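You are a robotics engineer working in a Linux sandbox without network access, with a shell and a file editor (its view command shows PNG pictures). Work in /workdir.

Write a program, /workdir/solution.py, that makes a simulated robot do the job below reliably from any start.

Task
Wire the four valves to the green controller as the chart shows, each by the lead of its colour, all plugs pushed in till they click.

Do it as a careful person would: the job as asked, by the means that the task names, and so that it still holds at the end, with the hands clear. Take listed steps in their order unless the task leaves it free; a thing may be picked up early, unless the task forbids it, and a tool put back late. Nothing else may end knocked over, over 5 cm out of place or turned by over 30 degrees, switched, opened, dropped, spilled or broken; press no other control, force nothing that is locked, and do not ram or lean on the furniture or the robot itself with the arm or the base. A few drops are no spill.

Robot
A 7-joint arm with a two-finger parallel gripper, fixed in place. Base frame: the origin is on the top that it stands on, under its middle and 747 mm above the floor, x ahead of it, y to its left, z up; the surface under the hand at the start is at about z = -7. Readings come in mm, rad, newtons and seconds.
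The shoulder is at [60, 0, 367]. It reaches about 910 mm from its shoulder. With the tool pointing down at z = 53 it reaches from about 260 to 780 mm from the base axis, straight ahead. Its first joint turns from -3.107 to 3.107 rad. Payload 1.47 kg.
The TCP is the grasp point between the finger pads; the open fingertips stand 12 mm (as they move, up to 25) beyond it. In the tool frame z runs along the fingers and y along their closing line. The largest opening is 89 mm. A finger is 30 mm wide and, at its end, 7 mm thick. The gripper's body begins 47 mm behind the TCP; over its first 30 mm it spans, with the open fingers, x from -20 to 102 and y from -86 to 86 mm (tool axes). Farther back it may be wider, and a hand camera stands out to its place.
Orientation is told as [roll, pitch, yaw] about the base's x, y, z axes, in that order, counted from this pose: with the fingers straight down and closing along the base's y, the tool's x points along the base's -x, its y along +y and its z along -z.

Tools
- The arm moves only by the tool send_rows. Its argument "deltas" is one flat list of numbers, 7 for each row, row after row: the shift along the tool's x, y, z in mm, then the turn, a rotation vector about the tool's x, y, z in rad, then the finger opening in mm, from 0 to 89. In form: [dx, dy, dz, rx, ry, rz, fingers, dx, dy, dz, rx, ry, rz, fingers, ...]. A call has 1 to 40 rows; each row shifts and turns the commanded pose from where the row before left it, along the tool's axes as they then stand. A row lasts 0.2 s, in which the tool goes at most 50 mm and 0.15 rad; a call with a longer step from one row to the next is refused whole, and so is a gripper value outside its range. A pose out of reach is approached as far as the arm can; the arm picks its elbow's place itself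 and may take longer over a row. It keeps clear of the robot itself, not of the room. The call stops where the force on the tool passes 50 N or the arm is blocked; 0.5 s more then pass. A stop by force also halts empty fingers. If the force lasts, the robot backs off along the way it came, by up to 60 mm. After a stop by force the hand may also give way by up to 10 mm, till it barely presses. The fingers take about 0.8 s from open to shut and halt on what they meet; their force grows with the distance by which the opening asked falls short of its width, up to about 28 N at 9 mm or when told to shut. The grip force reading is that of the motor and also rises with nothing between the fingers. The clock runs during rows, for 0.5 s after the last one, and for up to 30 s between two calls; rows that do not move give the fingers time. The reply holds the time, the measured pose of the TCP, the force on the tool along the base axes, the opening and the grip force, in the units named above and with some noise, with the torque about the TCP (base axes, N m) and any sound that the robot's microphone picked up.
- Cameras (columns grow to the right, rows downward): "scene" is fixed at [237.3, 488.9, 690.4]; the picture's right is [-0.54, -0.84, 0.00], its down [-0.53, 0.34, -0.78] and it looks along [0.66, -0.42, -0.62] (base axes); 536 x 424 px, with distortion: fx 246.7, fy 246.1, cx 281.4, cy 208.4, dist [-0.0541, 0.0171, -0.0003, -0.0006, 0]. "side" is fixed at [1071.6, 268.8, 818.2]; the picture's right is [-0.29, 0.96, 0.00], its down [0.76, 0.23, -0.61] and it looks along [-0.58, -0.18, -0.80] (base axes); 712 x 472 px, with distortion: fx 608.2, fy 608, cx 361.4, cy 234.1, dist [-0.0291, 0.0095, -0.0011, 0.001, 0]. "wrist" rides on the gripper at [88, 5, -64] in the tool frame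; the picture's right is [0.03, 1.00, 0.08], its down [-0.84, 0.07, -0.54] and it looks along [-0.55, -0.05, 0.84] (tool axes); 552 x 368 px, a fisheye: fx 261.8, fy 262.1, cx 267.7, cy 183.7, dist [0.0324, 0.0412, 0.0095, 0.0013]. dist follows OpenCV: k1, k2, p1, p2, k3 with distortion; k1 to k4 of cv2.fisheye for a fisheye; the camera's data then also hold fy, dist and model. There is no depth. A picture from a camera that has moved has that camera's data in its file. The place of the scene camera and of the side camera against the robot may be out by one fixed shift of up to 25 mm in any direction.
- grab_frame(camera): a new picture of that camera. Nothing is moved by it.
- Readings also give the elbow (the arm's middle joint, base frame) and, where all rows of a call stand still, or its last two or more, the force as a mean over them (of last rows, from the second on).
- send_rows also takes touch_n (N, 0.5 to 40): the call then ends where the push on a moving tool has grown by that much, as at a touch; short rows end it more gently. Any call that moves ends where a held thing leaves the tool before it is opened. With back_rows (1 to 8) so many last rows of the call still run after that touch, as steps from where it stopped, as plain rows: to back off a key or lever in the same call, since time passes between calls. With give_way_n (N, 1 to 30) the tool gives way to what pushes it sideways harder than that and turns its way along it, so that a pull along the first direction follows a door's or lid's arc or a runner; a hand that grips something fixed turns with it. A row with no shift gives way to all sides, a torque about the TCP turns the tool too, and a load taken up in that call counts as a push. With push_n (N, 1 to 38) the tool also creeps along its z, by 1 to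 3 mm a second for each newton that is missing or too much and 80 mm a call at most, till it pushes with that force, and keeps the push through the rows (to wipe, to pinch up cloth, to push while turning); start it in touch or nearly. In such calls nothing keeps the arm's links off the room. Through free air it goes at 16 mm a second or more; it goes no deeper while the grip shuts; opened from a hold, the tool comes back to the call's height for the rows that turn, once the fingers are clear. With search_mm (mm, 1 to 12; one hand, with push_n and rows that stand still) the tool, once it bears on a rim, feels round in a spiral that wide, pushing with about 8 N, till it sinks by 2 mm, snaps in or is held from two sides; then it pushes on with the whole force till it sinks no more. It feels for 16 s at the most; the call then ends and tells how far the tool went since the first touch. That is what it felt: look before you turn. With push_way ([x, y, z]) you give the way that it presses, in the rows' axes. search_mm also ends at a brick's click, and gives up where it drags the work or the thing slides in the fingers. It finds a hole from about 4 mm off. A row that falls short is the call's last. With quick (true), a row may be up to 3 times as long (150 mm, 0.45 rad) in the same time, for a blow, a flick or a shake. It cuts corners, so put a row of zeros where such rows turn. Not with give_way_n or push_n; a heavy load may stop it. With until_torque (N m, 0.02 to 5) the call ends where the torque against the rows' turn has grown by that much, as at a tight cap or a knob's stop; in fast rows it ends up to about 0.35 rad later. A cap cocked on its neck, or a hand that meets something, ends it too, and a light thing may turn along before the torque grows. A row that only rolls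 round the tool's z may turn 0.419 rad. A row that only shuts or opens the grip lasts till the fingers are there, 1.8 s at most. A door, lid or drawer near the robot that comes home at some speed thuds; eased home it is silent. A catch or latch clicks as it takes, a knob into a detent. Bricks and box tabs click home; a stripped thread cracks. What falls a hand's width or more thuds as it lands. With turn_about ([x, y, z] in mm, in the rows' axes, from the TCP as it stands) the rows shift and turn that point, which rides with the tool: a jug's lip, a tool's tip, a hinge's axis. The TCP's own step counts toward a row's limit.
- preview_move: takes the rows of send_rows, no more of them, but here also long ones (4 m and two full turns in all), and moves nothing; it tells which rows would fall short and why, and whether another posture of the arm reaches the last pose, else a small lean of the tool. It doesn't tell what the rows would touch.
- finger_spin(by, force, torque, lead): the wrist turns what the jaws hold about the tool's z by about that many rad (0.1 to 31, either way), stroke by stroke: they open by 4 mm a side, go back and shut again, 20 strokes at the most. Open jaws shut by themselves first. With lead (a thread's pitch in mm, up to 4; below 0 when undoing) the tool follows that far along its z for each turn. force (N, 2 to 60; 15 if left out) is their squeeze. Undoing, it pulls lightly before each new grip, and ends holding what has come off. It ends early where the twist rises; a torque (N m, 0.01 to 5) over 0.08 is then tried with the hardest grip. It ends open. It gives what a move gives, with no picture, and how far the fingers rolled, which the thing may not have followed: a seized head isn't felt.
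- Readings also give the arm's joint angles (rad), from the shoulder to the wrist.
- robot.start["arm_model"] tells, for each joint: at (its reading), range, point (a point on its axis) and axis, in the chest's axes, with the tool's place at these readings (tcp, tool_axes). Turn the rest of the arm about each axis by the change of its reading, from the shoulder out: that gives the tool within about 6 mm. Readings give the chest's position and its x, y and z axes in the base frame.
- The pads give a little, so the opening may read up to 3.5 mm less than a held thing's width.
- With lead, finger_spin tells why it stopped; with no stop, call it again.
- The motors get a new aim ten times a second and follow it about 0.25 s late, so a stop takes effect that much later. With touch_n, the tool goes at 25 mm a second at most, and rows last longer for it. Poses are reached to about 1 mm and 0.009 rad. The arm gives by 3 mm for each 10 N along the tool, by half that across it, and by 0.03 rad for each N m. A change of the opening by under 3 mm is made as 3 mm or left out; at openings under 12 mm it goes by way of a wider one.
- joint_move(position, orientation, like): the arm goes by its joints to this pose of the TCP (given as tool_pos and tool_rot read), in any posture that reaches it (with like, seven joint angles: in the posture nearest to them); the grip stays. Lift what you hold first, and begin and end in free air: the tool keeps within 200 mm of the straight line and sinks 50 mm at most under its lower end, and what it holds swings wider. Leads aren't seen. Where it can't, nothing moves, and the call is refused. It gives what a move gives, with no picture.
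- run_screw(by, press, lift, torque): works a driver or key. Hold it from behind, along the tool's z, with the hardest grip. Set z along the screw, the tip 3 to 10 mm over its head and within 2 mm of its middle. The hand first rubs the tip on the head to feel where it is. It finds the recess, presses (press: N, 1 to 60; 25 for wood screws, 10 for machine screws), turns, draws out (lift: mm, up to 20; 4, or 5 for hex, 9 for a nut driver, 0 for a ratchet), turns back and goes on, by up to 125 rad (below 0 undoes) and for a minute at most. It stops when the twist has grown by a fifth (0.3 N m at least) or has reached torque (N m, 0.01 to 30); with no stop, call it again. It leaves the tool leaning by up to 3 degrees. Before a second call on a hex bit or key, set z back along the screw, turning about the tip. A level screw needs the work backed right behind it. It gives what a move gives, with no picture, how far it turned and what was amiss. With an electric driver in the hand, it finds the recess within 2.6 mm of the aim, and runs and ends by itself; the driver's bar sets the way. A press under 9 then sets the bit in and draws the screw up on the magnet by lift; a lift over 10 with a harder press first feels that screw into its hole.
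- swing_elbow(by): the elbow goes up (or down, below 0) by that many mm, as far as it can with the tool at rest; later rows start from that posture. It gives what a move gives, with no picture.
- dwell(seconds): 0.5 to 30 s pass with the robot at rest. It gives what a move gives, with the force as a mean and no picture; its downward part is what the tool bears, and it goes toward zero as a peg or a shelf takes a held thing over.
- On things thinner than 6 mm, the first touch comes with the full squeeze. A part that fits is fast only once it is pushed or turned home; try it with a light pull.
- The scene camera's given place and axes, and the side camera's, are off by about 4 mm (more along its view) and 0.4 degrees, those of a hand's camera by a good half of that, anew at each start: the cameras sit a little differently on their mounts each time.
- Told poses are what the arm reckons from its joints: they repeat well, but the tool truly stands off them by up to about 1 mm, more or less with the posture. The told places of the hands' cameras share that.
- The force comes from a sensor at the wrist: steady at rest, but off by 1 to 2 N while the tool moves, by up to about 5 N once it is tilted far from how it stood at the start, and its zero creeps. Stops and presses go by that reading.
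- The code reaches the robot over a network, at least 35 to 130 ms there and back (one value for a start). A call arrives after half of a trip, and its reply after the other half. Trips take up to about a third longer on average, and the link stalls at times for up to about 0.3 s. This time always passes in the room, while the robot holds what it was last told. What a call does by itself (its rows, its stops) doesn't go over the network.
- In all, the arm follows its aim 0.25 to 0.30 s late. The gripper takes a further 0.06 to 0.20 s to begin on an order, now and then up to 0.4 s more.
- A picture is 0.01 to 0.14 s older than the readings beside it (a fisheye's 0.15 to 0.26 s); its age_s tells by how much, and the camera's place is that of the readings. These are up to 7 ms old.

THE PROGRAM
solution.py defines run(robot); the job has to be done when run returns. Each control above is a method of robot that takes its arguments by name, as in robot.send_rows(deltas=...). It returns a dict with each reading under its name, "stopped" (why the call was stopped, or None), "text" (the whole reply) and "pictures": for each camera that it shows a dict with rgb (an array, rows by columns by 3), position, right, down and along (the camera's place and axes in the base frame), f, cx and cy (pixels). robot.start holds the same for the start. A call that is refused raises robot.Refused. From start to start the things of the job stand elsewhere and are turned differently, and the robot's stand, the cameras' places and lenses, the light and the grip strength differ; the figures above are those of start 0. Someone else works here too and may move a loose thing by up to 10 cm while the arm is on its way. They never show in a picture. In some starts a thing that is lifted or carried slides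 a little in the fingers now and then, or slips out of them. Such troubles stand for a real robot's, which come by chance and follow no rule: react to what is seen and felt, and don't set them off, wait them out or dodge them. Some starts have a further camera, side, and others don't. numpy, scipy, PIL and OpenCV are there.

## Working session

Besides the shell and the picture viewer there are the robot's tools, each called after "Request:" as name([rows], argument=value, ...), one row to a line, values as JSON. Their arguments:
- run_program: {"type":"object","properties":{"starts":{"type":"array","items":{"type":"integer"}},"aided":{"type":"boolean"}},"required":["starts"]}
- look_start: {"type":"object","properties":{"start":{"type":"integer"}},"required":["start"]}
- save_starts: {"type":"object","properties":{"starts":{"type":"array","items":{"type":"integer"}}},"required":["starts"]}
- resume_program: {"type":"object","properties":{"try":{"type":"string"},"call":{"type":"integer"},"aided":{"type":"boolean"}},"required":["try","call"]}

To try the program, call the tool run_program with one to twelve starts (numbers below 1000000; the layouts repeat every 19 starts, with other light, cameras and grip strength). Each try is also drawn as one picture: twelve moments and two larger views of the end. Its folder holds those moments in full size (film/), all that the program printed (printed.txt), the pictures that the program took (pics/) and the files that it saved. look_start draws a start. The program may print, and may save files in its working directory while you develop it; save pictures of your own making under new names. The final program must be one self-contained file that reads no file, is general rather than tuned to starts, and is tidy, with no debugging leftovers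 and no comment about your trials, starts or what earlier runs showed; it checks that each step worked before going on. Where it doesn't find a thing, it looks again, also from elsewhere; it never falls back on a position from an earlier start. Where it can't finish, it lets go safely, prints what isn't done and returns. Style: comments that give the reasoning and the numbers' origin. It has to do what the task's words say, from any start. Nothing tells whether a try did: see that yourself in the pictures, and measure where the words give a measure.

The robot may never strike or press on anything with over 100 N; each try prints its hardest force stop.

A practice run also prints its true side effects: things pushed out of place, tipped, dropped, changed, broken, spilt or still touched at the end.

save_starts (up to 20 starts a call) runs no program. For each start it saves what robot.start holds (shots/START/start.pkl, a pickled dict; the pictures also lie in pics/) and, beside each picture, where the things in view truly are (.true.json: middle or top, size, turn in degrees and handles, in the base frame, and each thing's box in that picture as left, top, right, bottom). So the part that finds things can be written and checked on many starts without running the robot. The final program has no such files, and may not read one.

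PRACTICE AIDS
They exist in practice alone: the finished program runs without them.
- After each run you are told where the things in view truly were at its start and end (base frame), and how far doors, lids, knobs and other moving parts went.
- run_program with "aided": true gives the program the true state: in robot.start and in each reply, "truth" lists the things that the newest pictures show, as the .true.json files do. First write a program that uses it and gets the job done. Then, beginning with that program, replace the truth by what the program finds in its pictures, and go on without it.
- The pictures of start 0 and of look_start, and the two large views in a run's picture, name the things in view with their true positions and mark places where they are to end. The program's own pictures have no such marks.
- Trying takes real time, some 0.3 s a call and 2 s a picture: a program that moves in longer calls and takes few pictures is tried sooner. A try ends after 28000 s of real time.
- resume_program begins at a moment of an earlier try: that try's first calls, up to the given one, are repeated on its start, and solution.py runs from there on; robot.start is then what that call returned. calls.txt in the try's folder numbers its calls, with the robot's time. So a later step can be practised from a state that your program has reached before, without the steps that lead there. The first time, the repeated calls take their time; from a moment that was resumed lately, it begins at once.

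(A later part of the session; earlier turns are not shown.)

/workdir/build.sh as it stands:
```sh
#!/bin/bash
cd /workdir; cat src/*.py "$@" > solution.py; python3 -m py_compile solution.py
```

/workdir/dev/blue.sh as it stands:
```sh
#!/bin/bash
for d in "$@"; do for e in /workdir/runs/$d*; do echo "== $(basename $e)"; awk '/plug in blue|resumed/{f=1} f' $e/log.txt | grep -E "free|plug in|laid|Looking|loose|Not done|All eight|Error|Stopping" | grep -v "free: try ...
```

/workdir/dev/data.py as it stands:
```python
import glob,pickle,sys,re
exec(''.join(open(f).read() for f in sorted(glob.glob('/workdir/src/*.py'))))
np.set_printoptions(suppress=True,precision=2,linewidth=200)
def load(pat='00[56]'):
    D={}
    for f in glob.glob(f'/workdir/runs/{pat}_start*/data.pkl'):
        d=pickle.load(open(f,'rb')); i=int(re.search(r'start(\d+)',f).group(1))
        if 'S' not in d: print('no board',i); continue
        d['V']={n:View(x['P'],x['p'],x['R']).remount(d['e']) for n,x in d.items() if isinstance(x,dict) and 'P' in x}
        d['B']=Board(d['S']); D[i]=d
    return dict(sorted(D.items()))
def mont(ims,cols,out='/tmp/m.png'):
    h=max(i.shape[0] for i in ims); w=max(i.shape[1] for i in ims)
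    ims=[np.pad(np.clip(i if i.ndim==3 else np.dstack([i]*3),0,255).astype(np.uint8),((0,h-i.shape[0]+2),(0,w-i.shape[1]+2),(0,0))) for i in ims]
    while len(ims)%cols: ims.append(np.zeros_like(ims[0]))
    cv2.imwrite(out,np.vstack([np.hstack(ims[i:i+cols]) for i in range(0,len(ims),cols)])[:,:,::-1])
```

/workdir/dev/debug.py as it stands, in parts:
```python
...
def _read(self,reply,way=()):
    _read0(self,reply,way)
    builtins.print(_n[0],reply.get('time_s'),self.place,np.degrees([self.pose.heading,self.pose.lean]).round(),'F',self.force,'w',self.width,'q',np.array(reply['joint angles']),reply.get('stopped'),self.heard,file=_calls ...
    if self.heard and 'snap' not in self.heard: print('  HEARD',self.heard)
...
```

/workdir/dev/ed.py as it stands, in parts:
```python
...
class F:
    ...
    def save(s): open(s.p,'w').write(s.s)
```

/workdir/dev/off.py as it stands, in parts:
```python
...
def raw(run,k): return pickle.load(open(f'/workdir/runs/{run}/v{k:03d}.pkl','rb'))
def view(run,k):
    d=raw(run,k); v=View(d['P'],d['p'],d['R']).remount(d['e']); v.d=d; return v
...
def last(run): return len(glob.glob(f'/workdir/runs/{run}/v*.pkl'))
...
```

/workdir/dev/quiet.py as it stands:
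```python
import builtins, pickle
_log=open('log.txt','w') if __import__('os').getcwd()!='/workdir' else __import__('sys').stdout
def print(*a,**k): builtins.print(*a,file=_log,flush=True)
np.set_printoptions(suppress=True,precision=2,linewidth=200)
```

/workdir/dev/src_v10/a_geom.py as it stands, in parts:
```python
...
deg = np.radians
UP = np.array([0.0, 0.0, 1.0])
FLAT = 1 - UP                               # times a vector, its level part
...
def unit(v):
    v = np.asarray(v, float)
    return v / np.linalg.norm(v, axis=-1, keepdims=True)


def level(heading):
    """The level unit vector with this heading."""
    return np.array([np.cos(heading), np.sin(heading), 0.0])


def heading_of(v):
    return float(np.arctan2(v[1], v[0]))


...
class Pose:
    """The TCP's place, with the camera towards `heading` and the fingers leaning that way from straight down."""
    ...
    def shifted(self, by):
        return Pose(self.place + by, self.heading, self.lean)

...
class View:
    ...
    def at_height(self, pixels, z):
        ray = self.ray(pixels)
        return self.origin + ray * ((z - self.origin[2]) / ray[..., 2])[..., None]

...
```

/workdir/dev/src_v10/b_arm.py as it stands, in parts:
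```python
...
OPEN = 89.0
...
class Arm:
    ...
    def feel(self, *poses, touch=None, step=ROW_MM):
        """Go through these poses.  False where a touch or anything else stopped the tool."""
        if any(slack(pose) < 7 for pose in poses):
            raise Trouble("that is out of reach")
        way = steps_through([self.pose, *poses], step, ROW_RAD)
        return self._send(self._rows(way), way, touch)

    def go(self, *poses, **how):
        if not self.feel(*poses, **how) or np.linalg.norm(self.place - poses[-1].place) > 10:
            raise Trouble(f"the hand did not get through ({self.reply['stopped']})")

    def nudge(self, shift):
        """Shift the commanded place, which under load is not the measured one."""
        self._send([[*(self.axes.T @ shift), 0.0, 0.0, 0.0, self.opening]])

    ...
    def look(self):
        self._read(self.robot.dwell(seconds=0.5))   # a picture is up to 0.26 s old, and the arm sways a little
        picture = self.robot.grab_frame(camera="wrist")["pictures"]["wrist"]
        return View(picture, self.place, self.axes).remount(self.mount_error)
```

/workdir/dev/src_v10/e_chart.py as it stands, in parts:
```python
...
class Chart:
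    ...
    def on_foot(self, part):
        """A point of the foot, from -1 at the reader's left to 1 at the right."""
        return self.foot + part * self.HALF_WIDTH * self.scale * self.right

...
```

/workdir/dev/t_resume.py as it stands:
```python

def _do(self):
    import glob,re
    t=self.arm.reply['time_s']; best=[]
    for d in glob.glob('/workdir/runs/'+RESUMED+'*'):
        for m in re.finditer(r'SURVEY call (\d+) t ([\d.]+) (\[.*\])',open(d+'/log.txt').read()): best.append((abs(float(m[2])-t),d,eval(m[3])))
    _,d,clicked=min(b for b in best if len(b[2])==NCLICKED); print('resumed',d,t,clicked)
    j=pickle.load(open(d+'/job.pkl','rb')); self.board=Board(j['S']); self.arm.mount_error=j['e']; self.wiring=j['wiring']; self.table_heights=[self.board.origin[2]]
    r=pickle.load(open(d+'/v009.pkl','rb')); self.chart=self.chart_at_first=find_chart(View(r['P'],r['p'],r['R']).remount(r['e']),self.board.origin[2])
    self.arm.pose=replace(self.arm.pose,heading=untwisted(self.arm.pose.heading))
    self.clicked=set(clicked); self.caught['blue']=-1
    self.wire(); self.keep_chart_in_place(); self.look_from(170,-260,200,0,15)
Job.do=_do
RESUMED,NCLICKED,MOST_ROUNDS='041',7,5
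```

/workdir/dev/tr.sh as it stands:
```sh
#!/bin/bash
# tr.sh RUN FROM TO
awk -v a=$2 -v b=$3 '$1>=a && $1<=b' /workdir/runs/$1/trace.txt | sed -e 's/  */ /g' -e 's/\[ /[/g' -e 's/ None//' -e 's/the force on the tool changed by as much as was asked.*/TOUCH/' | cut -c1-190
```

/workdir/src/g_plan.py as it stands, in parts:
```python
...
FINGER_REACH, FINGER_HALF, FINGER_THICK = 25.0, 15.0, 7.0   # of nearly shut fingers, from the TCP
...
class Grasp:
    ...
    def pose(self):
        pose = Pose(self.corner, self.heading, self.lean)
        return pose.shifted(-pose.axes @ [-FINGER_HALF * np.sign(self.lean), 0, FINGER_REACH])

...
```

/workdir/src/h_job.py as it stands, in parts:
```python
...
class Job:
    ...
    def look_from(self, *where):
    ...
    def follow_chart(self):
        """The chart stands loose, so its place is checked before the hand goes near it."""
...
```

```bash
cd /workdir/dev && cat > x.py <<'EOF'
from off import *
v=view('040_start4',21)
p=v.at_height(np.array([[84,206.],[258.6,158.6]]),-7); print(p, np.degrees(heading_of(p[1]-p[0])))
for k in (18,19,20,21):
    d=raw('040_start4',k); print(k,d['p'],[(t['centre'],t.get('yaw'),t.get('turn'),t.get('size'),t.get('tilt')) for t in d['truth'] if 'chart' in t['name']])
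print([t for t in d['truth'] if 'chart' in t['name']])
EOF
python3 x.py; python3 off.py 2 1.4 040_start4:19,20; ../dev/tr.sh 042_start4 150 188 | cut -c1-80 | awk 'NR%2'
```

```text
[[ 165.21 -239.73   -7.  ]
 [ 593.51 -195.2    -7.  ]] 5.936152163038547
18 [525.3 -24.8 243.3] [([513.0, -189.0, 126.0], -163.0, None, [421.0, 193.0, 266.0], 0)]
19 [699. -10.  28.] [([513.0, -189.0, 126.0], -163.0, None, [421.0, 193.0, 266.0], 0)]
20 [ 592.3 -193.6   29.5] [([400.0, -316.0, 126.0], -173.0, None, [421.0, 193.0, 266.0], 0)]
21 [ 660.2 -142.   352.6] [([400.0, -316.0, 126.0], -173.0, None, [421.0, 193.0, 266.0], 0)]
[{'name': 'wiring chart', 'centre': [400.0, -316.0, 126.0], 'size': [421.0, 193.0, 266.0], 'yaw': -173.0, 'tilt': 0, 'foot_top_z': [-7.0, 259.0]}]
150 1324.5 [656.9 -165.1 28.2] [59. -0.] F [2.55 0.46 0.66] w 30.4 q [0.02 1. -0
152 1326.8 [652.1 -167.8 28.1] [59. 0.] F [2.34 0.72 0.23] w 30.4 q [0.01 0.99 -
154 1329.2 [647.3 -170.2 28.2] [59. 0.] F [2.3 0.85 -0.24] w 30.4 q [0.01 0.98 -
156 1331.6 [641.4 -172.9 28.2] [59. 0.] F [2.35 1.32 -0.85] w 30.4 q [0.01 0.96 
158 1334.0 [636.8 -174.9 28. ] [59. 0.] F [3.02 1.88 0.07] w 30.4 q [0. 0.95 -0.
160 1336.3 [631.3 -177. 28. ] [59. 0.] F [3.3 2.65 -0.06] w 30.7 q [0.01 0.94 -0
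162 1338.7 [628.4 -178.1 28.3] [59. 0.] F [3.7 3.64 0.35] w 30.7 q [0.01 0.94 -0
164 1341.1 [624.8 -178.4 28.3] [59. 0.] F [3.86 4.19 -0.45] w 30.7 q [0.01 0.93 
166 1343.5 [622.6 -179.3 28.2] [59. 0.] F [4.13 5.07 0.01] w 30.7 q [0.01 0.93 -
168 1345.8 [620.4 -179.7 28.2] [59. 0.] F [4.26 5.72 0.38] w 31.3 q [0.01 0.92 -
170 1348.8 [619.1 -179.7 29. ] [60. 0.] F [5.34 6.89 1.46] w 28.1 q [0. 0.92 -0.
172 1351.1 [616.4 -180.1 29.7] [60. 1.] F [5.73 8.12 1.85] w 27.5 q [0. 0.91 -0.
174 1353.5 [614.9 -181.2 30.3] [60. 1.] F [6.62 9.35 2.06] w 27.5 q [-0. 0.9 -0.
176 1355.9 [612.6 -181.4 30.6] [60. 1.] F [6.84 10.24 2.44] w 27.5 q [-0. 0.9 -0
178 1358.2 [611. -181.8 30.9] [60. 1.] F [7.14 10.9 2.82] w 27.5 q [-0. 0.89 -0.
180 1360.6 [608.8 -182.4 31.1] [60. 1.] F [7.89 12.26 3.41] w 27.5 q [-0.01 0.88
182 1363.0 [606.7 -182.9 31.4] [60. 1.] F [8.83 13.16 4.04] w 27.5 q [-0.01 0.88
184 1365.4 [604.5 -184. 31.7] [60. 1.] F [8.97 13.86 4.27] w 27.5 q [-0.01 0.87 
186 1368.7 [618.6 -183.1 29.2] [60. 0.] F [1.93 3.32 1.67] w 26.4 q [-0.01 0.91 
188 1371.8 [673.3 -85. 309.1] [59. -0.] F [0.64 -0.76 -1.39] w 30.4 q [0.2 0.57 
```

View /tmp/m.png

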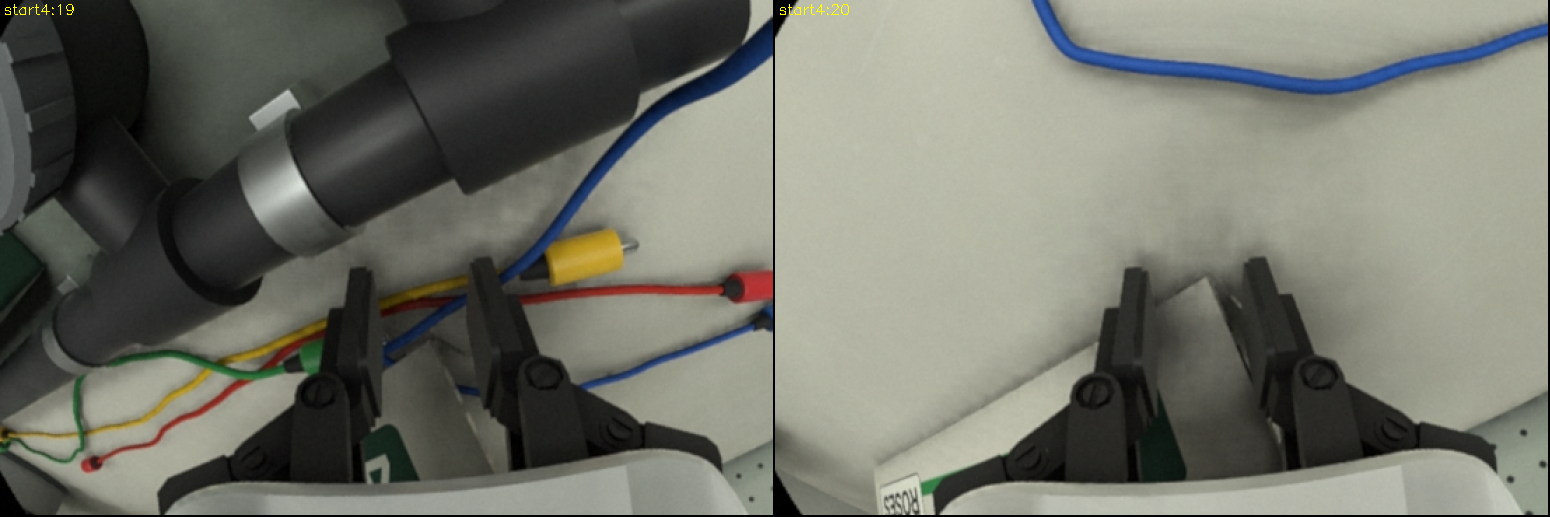

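```bash
cd /workdir && cat > dev/t_v.py <<'EOF'

def cradle(self,goal,dh=38,opening=30.,up=10):
    arm,ch,side=self.arm,self.chart,-1
    corner=ch.on_foot(side); heading=heading_of(ch.front)+side*deg(dh)
    start=Pose(corner+10*level(heading)+(FINGER_REACH+up)*UP,heading,0.)
    way=unit((goal-start.place)*FLAT)
    arm.opening=opening
    arm.go(start.shifted(170*UP+10*level(heading))); arm.go(start,touch=5)
    rest=arm.force; arm.look(); nxt=2.5; top=0
    for k in range(200):
        F=np.linalg.norm((arm.force-rest)*FLAT); top=max(top,F)
        if F>nxt:
            v=arm.look(); nxt=F+2.5; print('free: F',round(F,1),arm.place.round(),arm.width,'view',v.k,[(t['centre'],t['yaw'],t['tilt']) for t in arm.robot.last['truth'] if 'chart' in t['name']])
        if F>18 or F<top-5 or (goal-arm.place)@way<-60: break
        arm.nudge((3 if F<5 else 1.5)*way)
    v=arm.look(); print('free: end',round(F,1),round(top,1),arm.place.round(),v.k)
    arm.feel(arm.pose.shifted(30*level(heading)),step=10); arm.feel(arm.pose.shifted(120*UP)); arm.opening=OPEN; self.look_from(170,-260,130,0,15)
def _wire(self):
    self.follow_chart()
    cradle(self,np.array([612,-158,-7.]),dh=42)
Job.wire=_wire
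Job.keep_chart_in_place=lambda s:None
EOF
./build.sh dev/quiet.py dev/debug.py dev/t_resume.py dev/t_v.py
```

```text
(no output)
```

Request:
resume_program(try="041_start4", call=607, aided=true)

```text
start 4: the program ran to its end; ended at 1217 s after 104 calls; force stops 0; side effects: none; picture: runs/043_start4/film.png
truly, at the start (base frame, mm): red lead middle [577.0, -72.0, -5.0]; red plug middle [852.0, -107.0, 0.0], turned -93.0 degrees; red plug middle [302.0, -46.0, 0.0], turned 14.0 degrees; blue lead middle [601.0, -129.0, -3.0]; blue plug middle [872.0, -146.0, 0.0], turned -83.0 degrees; blue plug middle [330.0, -87.0, 0.0], turned 98.0 degrees; yellow lead middle [482.0, -28.0, -5.0]; yellow plug middle [754.0, -32.0, 0.0], turned -75.0 degrees; yellow plug middle [215.0, 38.0, 0.0], turned -110.0 degrees; green lead middle [400.0, -16.0, -3.0]; green plug middle [624.0, -115.0, 0.0], turned 131.0 degrees; green plug middle [173.0, 23.0, 1.0], turned 133.0 degrees; wiring chart middle [461.0, -275.0, 126.0], turned -171.0 degrees
truly, at the end (base frame, mm): red lead middle [456.0, 51.0, 69.0]; red plug middle [556.0, 123.0, 63.0], turned -91.0 degrees; red plug middle [343.0, 129.0, 89.0], turned 21.0 degrees; blue lead middle [684.0, -87.0, 36.0]; blue plug middle [799.0, -176.0, 0.0], turned -68.0 degrees; blue plug middle [750.0, 108.0, 89.0], turned 114.0 degrees; yellow lead middle [385.0, 53.0, 79.0]; yellow plug middle [484.0, 127.0, 63.0], turned -92.0 degrees; yellow plug middle [254.0, 134.0, 89.0], turned 158.0 degrees; green lead middle [510.0, 47.0, 111.0]; green plug middle [661.0, 113.0, 89.0], turned -51.0 degrees; green plug middle [448.0, 130.0, 63.0], turned 84.0 degrees; wiring chart middle [428.0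, -292.0, 126.0], turned -168.0 degrees
```

```bash
cd /workdir && dev/blue.sh 043; cd dev; n=$(ls ../runs/043_start4/v*.pkl | wc -l); python3 off.py 3 1 043_start4:$(seq -s, 2 $n)
```

```text
== 043_start4
chart [34. 87. 0.] 107
F 2.9 [ 626. -133. 29.] 29.9 view 3 [([440.0, -266.0, 126.0], -169.0, 0)]
F 5.9 [ 620. -144. 29.] 30.4 view 4 [([432.0, -274.0, 126.0], -170.0, 0)]
F 9.0 [ 618. -147. 30.] 30.4 view 5 [([430.0, -277.0, 126.0], -170.0, 0)]
F 11.9 [ 615. -152. 32.] 30.7 view 6 [([427.0, -281.0, 127.0], -170.0, 0)]
F 15.2 [ 613. -156. 32.] 30.7 view 7 [([425.0, -285.0, 128.0], -170.0, 0)]
F 18.0 [ 610. -161. 34.] 31.3 view 8 [([423.0, -290.0, 128.0], -170.0, 1)]
end 13.0 18.0 [ 606. -167. 32.] 9
Not done: these leads are not plugged in at both ends: blue.
Not done: the chart stands 94 mm from its place.
```

View /tmp/m.png

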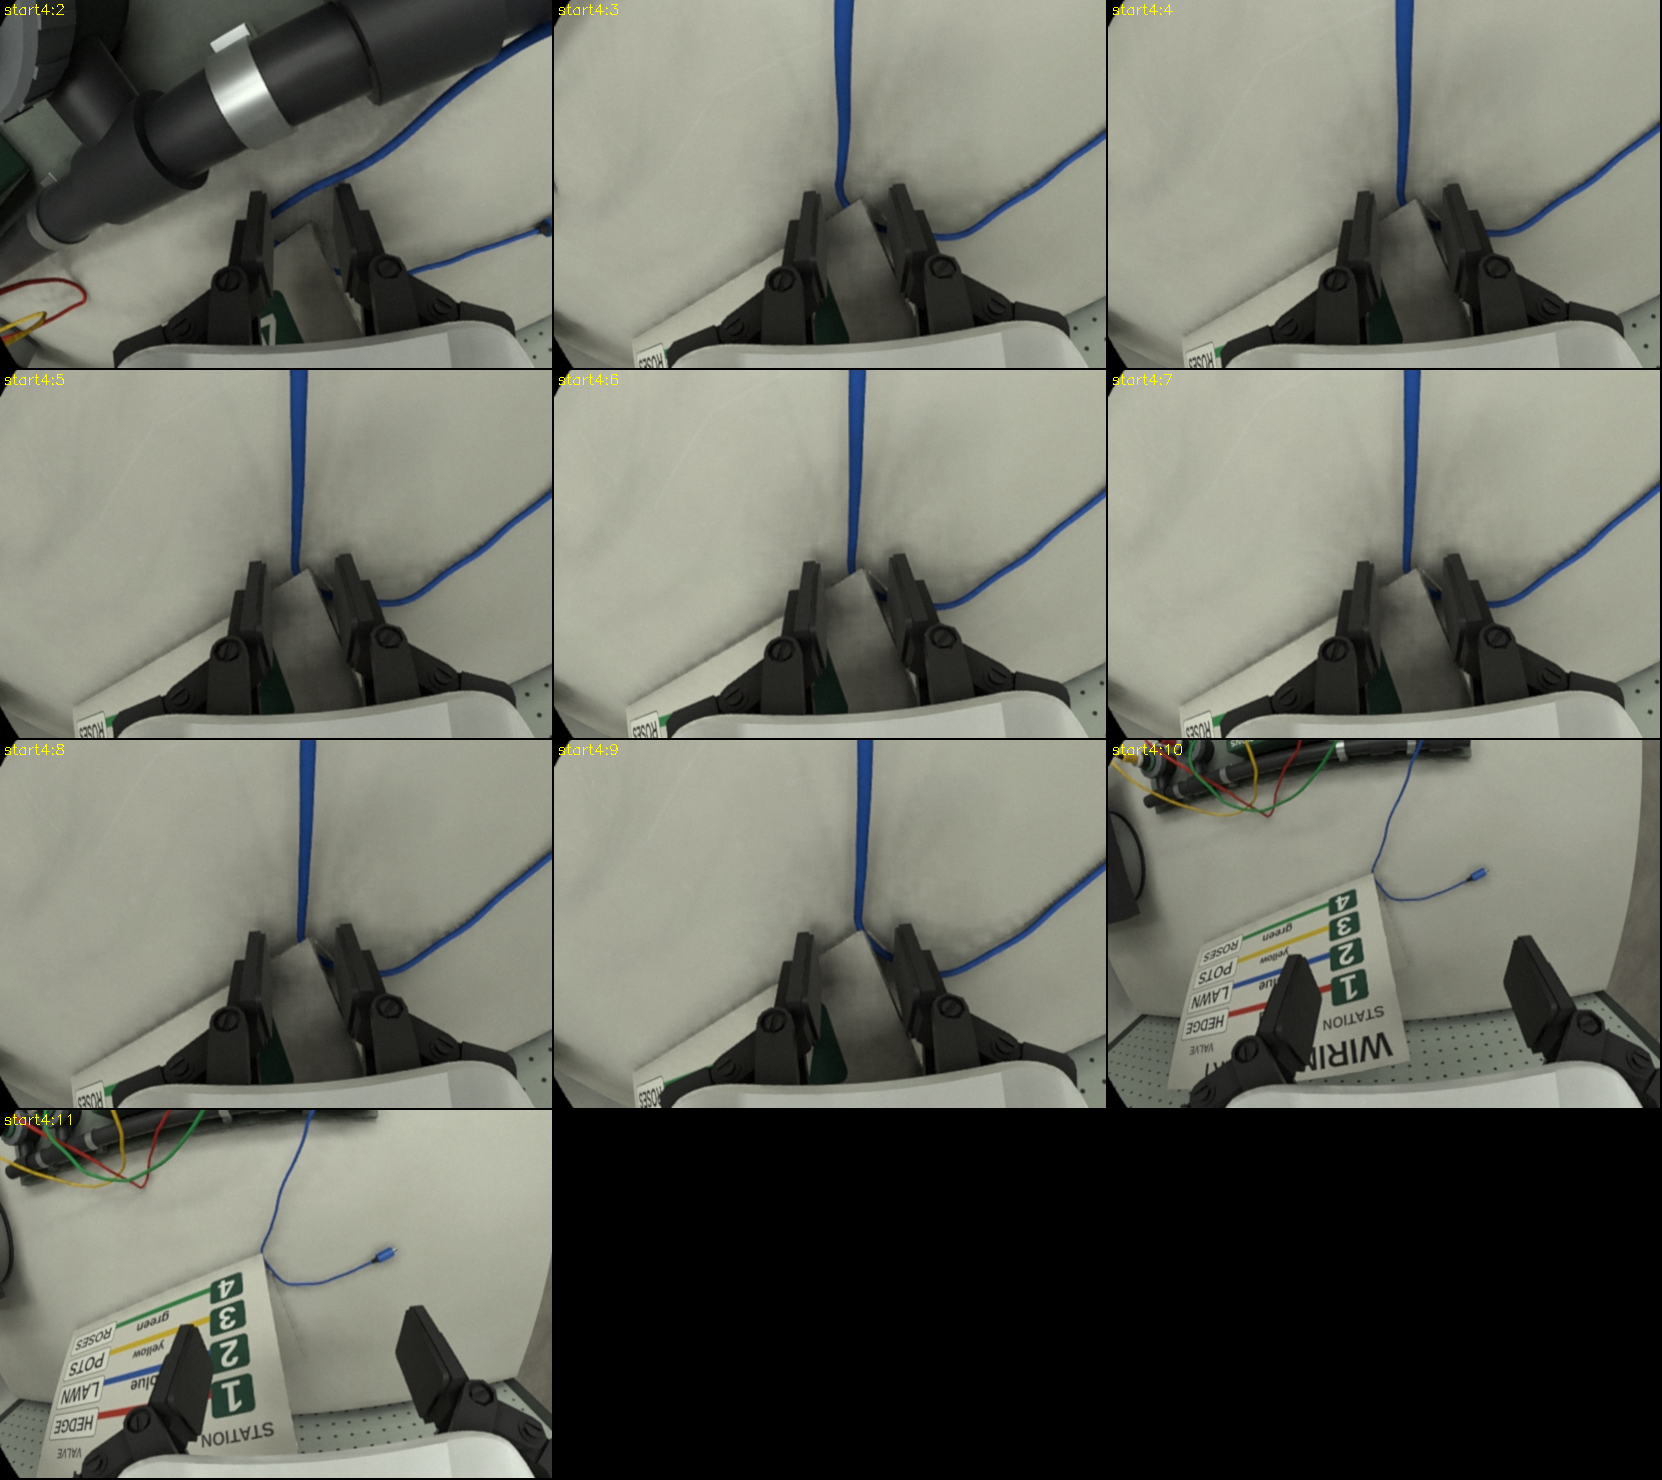

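```bash
cd /workdir && cat > dev/t_v.py <<'EOF'

def cradle(self,goal,dh=38,opening=30.,up=10):
    arm,ch,side=self.arm,self.chart,-1
    corner=ch.on_foot(side); heading=heading_of(ch.front)+side*deg(dh)
    start=Pose(corner+10*level(heading)+(FINGER_REACH+up)*UP,heading,0.)
    way=unit((goal-start.place)*FLAT)
    arm.opening=opening
    arm.go(start.shifted(170*UP+10*level(heading))); arm.go(start,touch=5)
    rest=arm.force; top=0; W=0
    def show(tag):
        v=arm.look(); print('free:',tag,W,round(F,1),arm.place.round(),arm.width,'view',v.k,[(t['centre'],t['yaw'],t['tilt']) for t in arm.robot.last['truth'] if 'chart' in t['name']])
    for k in range(300):
        F=np.linalg.norm((arm.force-rest)*FLAT); top=max(top,F)
        if (top>6 and F<2.5) or W>50: break
        if F<8+0.2*W: arm.nudge((3 if top<5 else 1.5)*way)
        else:
            if W%5==0: show('F')
            arm._read(arm.robot.dwell(seconds=15)); W+=1
    show('end')
    arm.feel(arm.pose.shifted(30*level(heading)),step=10); arm.feel(arm.pose.shifted(120*UP)); arm.opening=OPEN
def _wire(self):
    self.follow_chart()
    cradle(self,np.array([624,-160,-7.]),dh=42)
Job.wire=_wire
Job.keep_chart_in_place=lambda s:None
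EOF
./build.sh dev/quiet.py dev/debug.py dev/t_resume.py dev/t_v.py
```

```text
(no output)
```

Request:
resume_program(try="041_start4", call=607, aided=true)

```text
start 4: the program ran to its end; ended at 1739 s after 154 calls; force stops 0; side effects: none; picture: runs/044_start4/film.png
truly, at the start (base frame, mm): red lead middle [577.0, -72.0, -5.0]; red plug middle [852.0, -107.0, 0.0], turned -93.0 degrees; red plug middle [302.0, -46.0, 0.0], turned 14.0 degrees; blue lead middle [601.0, -129.0, -3.0]; blue plug middle [872.0, -146.0, 0.0], turned -83.0 degrees; blue plug middle [330.0, -87.0, 0.0], turned 98.0 degrees; yellow lead middle [482.0, -28.0, -5.0]; yellow plug middle [754.0, -32.0, 0.0], turned -75.0 degrees; yellow plug middle [215.0, 38.0, 0.0], turned -110.0 degrees; green lead middle [400.0, -16.0, -3.0]; green plug middle [624.0, -115.0, 0.0], turned 131.0 degrees; green plug middle [173.0, 23.0, 1.0], turned 133.0 degrees; wiring chart middle [461.0, -275.0, 126.0], turned -171.0 degrees
truly, at the end (base frame, mm): red lead middle [456.0, 51.0, 69.0]; red plug middle [556.0, 123.0, 63.0], turned -91.0 degrees; red plug middle [343.0, 129.0, 89.0], turned 21.0 degrees; blue lead middle [685.0, -67.0, 31.0]; blue plug middle [801.0, -191.0, 0.0], turned -97.0 degrees; blue plug middle [751.0, 109.0, 89.0], turned 114.0 degrees; yellow lead middle [385.0, 53.0, 79.0]; yellow plug middle [484.0, 127.0, 63.0], turned -92.0 degrees; yellow plug middle [254.0, 134.0, 89.0], turned 158.0 degrees; green lead middle [510.0, 47.0, 111.0]; green plug middle [661.0, 113.0, 89.0], turned -51.0 degrees; green plug middle [448.0, 130.0, 63.0], turned 84.0 degrees; wiring chart middle [414.0, -325.0, 126.0], turned -172.0 degrees
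```

```bash
cd /workdir && dev/blue.sh 044; cd dev; n=$(ls ../runs/044_start4/v*.pkl | wc -l); python3 off.py 4 0.7 044_start4:$(seq -s, 2 $n)
```

```text
== 044_start4
chart [34. 87. 0.] 107
F 0 8.3 [ 625. -156. 29.] 30.4 view 2 [([435.0, -282.0, 126.0], -172.0, 0)]
F 5 9.5 [ 624. -159. 29.] 30.4 view 3 [([434.0, -283.0, 126.0], -172.0, 0)]
F 10 10.7 [ 623. -162. 30.] 30.7 view 4 [([433.0, -286.0, 126.0], -172.0, 0)]
F 15 11.6 [ 622. -162. 30.] 30.7 view 5 [([432.0, -287.0, 127.0], -172.0, 0)]
F 20 12.4 [ 622. -163. 30.] 30.7 view 6 [([432.0, -288.0, 127.0], -172.0, 0)]
F 25 13.6 [ 622. -165. 31.] 31.3 view 7 [([431.0, -289.0, 127.0], -172.0, 0)]
F 30 14.3 [ 622. -166. 31.] 31.3 view 8 [([431.0, -290.0, 127.0], -172.0, 0)]
end 32 0.8 [ 606. -203. 33.] 29.9 view 9 [([414.0, -325.0, 126.0], -172.0, 0)]
Not done: these leads are not plugged in at both ends: blue.
Not done: the chart stands 94 mm from its place.
```

View /tmp/m.png

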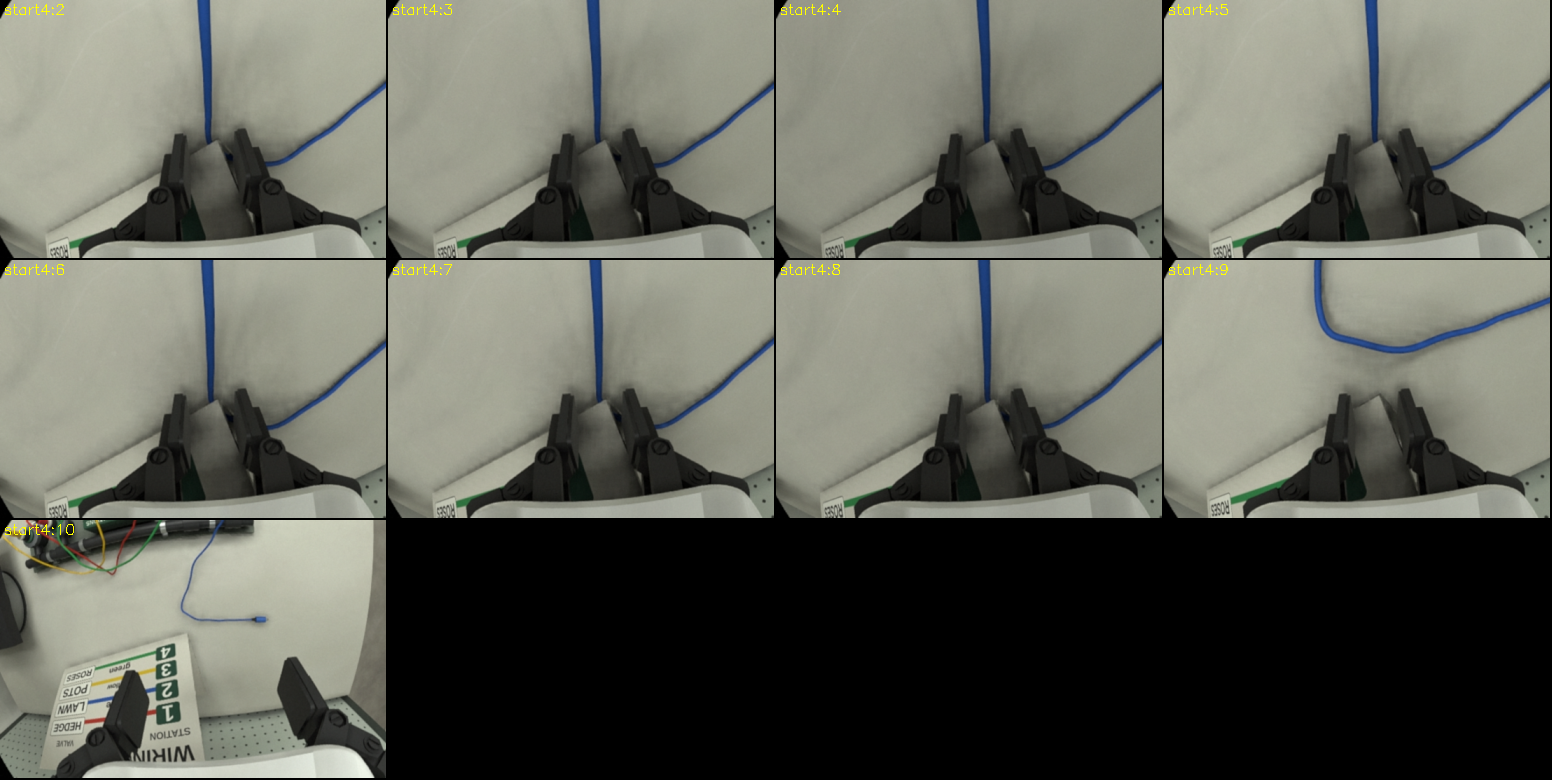

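```bash
cd /workdir && dev/tr.sh 044_start4 126 150 | cut -c1-80; dev/tr.sh 043_start4 88 97 | cut -c1-80;  python3 - <<'EOF'
from PIL import Image
a=Image.open('/workdir/runs/044_start4/film/'+sorted(__import__('os').listdir('/workdir/runs/044_start4/film'))[-1]); print(a.size); a.resize((a.size[0]*2,a.size[1]*2),Image.LANCZOS).save('/tmp/m.png')
EOF
ls shots/4/pics shots/23/pics 2>/dev/null
```

```text
126 1706.3 [618.3 -172.5 34.1] [66. 1.] F [2.65 1.88 -0.91] w 29.9 q [-0.51 0.86
127 1707.5 [618.5 -173.9 34.2] [66. 1.] F [2.87 2.7 0.05] w 29.9 q [-0.51 0.86 0
128 1708.7 [618.1 -174.4 34.7] [66. 1.] F [3.27 2.84 -0.06] w 29.9 q [-0.51 0.86
129 1709.9 [617.9 -175.6 34.5] [66. 1.] F [4.33 3.25 -0.52] w 30.4 q [-0.52 0.86
130 1711.1 [617.6 -176.4 34.5] [66. 1.] F [3.77 3.95 -0.24] w 30.4 q [-0.52 0.86
131 1712.3 [617.1 -177.2 34.4] [66. 1.] F [4.57 4.78 -0.45] w 30.4 q [-0.52 0.86
132 1713.5 [616.5 -177.6 34.7] [66. 1.] F [4.7 5.24 -0.48] w 30.4 q [-0.52 0.86 
133 1714.7 [616.1 -178.4 34.6] [66. 1.] F [4.62 5.87 -0.13] w 30.4 q [-0.52 0.86
134 1715.8 [615.9 -179.4 34.6] [66. 1.] F [5.23 6.49 0.42] w 30.4 q [-0.53 0.86 
135 1717.0 [615.5 -180.1 34.8] [66. 1.] F [5.33 6.91 0.24] w 30.4 q [-0.53 0.86 
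136 1718.2 [615.5 -181.2 35. ] [66. 2.] F [5.34 7.78 0.82] w 30.4 q [-0.53 0.86 
137 1719.4 [614.6 -183. 34.6] [66. 1.] F [5.63 7.52 0.52] w 30.7 q [-0.53 0.86 0
138 1720.6 [613.2 -185. 34.6] [66. 1.] F [4.91 5.73 0.36] w 30.7 q [-0.54 0.86 0
139 1721.8 [613.2 -185.9 34.5] [66. 1.] F [5.4 6.76 0.64] w 30.7 q [-0.54 0.86 0
140 1723.0 [612.4 -187. 34.6] [66. 1.] F [5.3 6.94 0.89] w 30.7 q [-0.54 0.86 0.
141 1724.1 [612.4 -187.9 34.6] [66. 2.] F [5.5 7.9 0.87] w 30.7 q [-0.55 0.86 0.
142 1725.3 [612. -189. 34.8] [66. 2.] F [5.42 8.4 1.16] w 30.7 q [-0.55 0.86 0.2
143 1726.5 [612.1 -189.3 35.3] [66. 2.] F [6.24 9.39 1.45] w 30.7 q [-0.55 0.86 
144 1727.7 [611.6 -189.8 35.4] [66. 2.] F [6.55 9.72 1.43] w 30.7 q [-0.55 0.86 
145 1728.9 [611.4 -190.8 35.3] [66. 2.] F [6.44 10.52 2.29] w 30.7 q [-0.55 0.86
146 1730.1 [611.4 -191.5 35.5] [66. 2.] F [6.87 10.86 2.27] w 30.7 q [-0.56 0.86
147 1731.3 [605.4 -203.4 33. ] [66. 1.] F [1.52 -1.13 -2.1 ] w 29.9 q [-0.56 0.8
148 1732.3 [605.5 -203.2 33. ] [66. 1.] F [1.31 -1.2 -1.93] w 29.9 q [-0.56 0.86
150 1734.2 [617.8 -175.8 33.1] [66. 1.] F [1.32 -1.34 -1.94] w 29.9 q [-0.51 0.8
88 1200.5 [611.7 -159.6 33. ] [65. 1.] F [8.34 13.83 4.37] w 31.3 q [-0.49 0.84 
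89 1201.7 [611.1 -160. 33.2] [65. 1.] F [8.97 14.5 4.59] w 31.3 q [-0.49 0.83 0.
90 1202.9 [610.5 -161. 33.6] [65. 1.] F [9.11 14.83 4.74] w 31.3 q [-0.5 0.83 0.
91 1204.0 [610.5 -161. 33.6] [65. 1.] F [9.07 14.82 4.77] w 31.3 q [-0.5 0.83 0.
93 1205.8 [608.2 -163.8 33.3] [66. 1.] F [8.45 13.32 4.79] w 29.3 q [-0.5 0.84 0
94 1207.5 [606. -167.4 31.8] [65. 0.] F [7.16 10.19 4.38] w 36.5 q [-0.5 0.84 0.
95 1208.6 [605.9 -167.4 31.7] [65. 0.] F [7.13 9.82 4.26] w 36.5 q [-0.5 0.84 0.
97 1210.1 [613.4 -151.5 27. ] [65. 0.] F [0.6 -1.2 -1.3] w 29.9 q [-0.45 0.84 0.
(640, 400)
shots/4/pics:
000_scene.json
000_scene.png
000_scene.true.json
000_side.json
000_side.png
000_side.true.json
000_wrist.json
000_wrist.png
000_wrist.true.json
```

View /tmp/m.png

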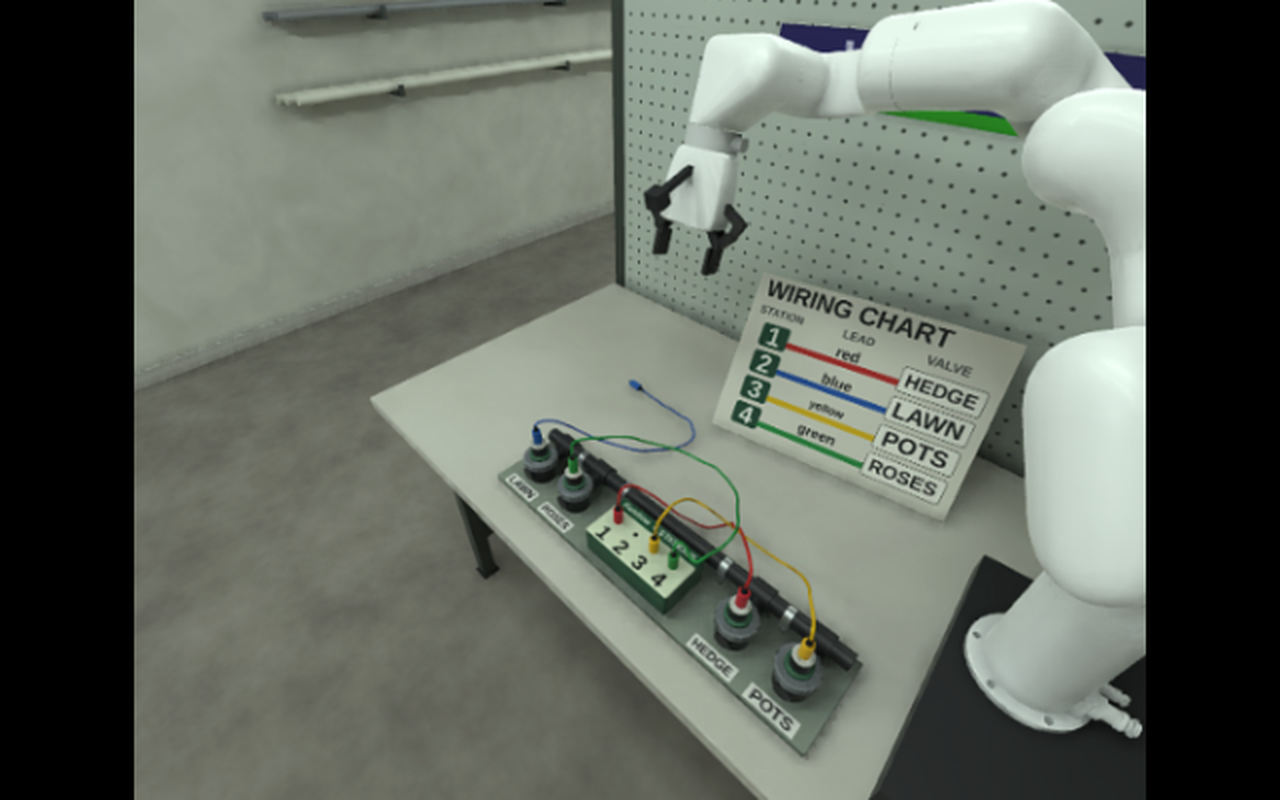

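```bash
cd /workdir && python3 - <<'EOF'
from PIL import Image
import json
a=Image.open('shots/4/pics/000_side.png'); t=json.load(open('shots/4/pics/000_side.true.json'))
t=t if isinstance(t,list) else t.get('things',t)
c=[x for x in t if 'chart' in x['name']][0]; print(c)
l,u,r,d=c['box']; a.crop((max(l-60,0),max(u-60,0),r+60,d+60)).resize(((r+60-max(l-60,0))*3,(d+60-max(u-60,0))*3),Image.LANCZOS).save('/tmp/m.png')
EOF
```

```text
{'name': 'wiring chart', 'centre': [461.0, -275.0, 126.0], 'size': [421.0, 193.0, 266.0], 'yaw': -171.0, 'tilt': 0, 'foot_top_z': [-7.0, 259.0], 'box': [155, 37, 406, 279]}
```

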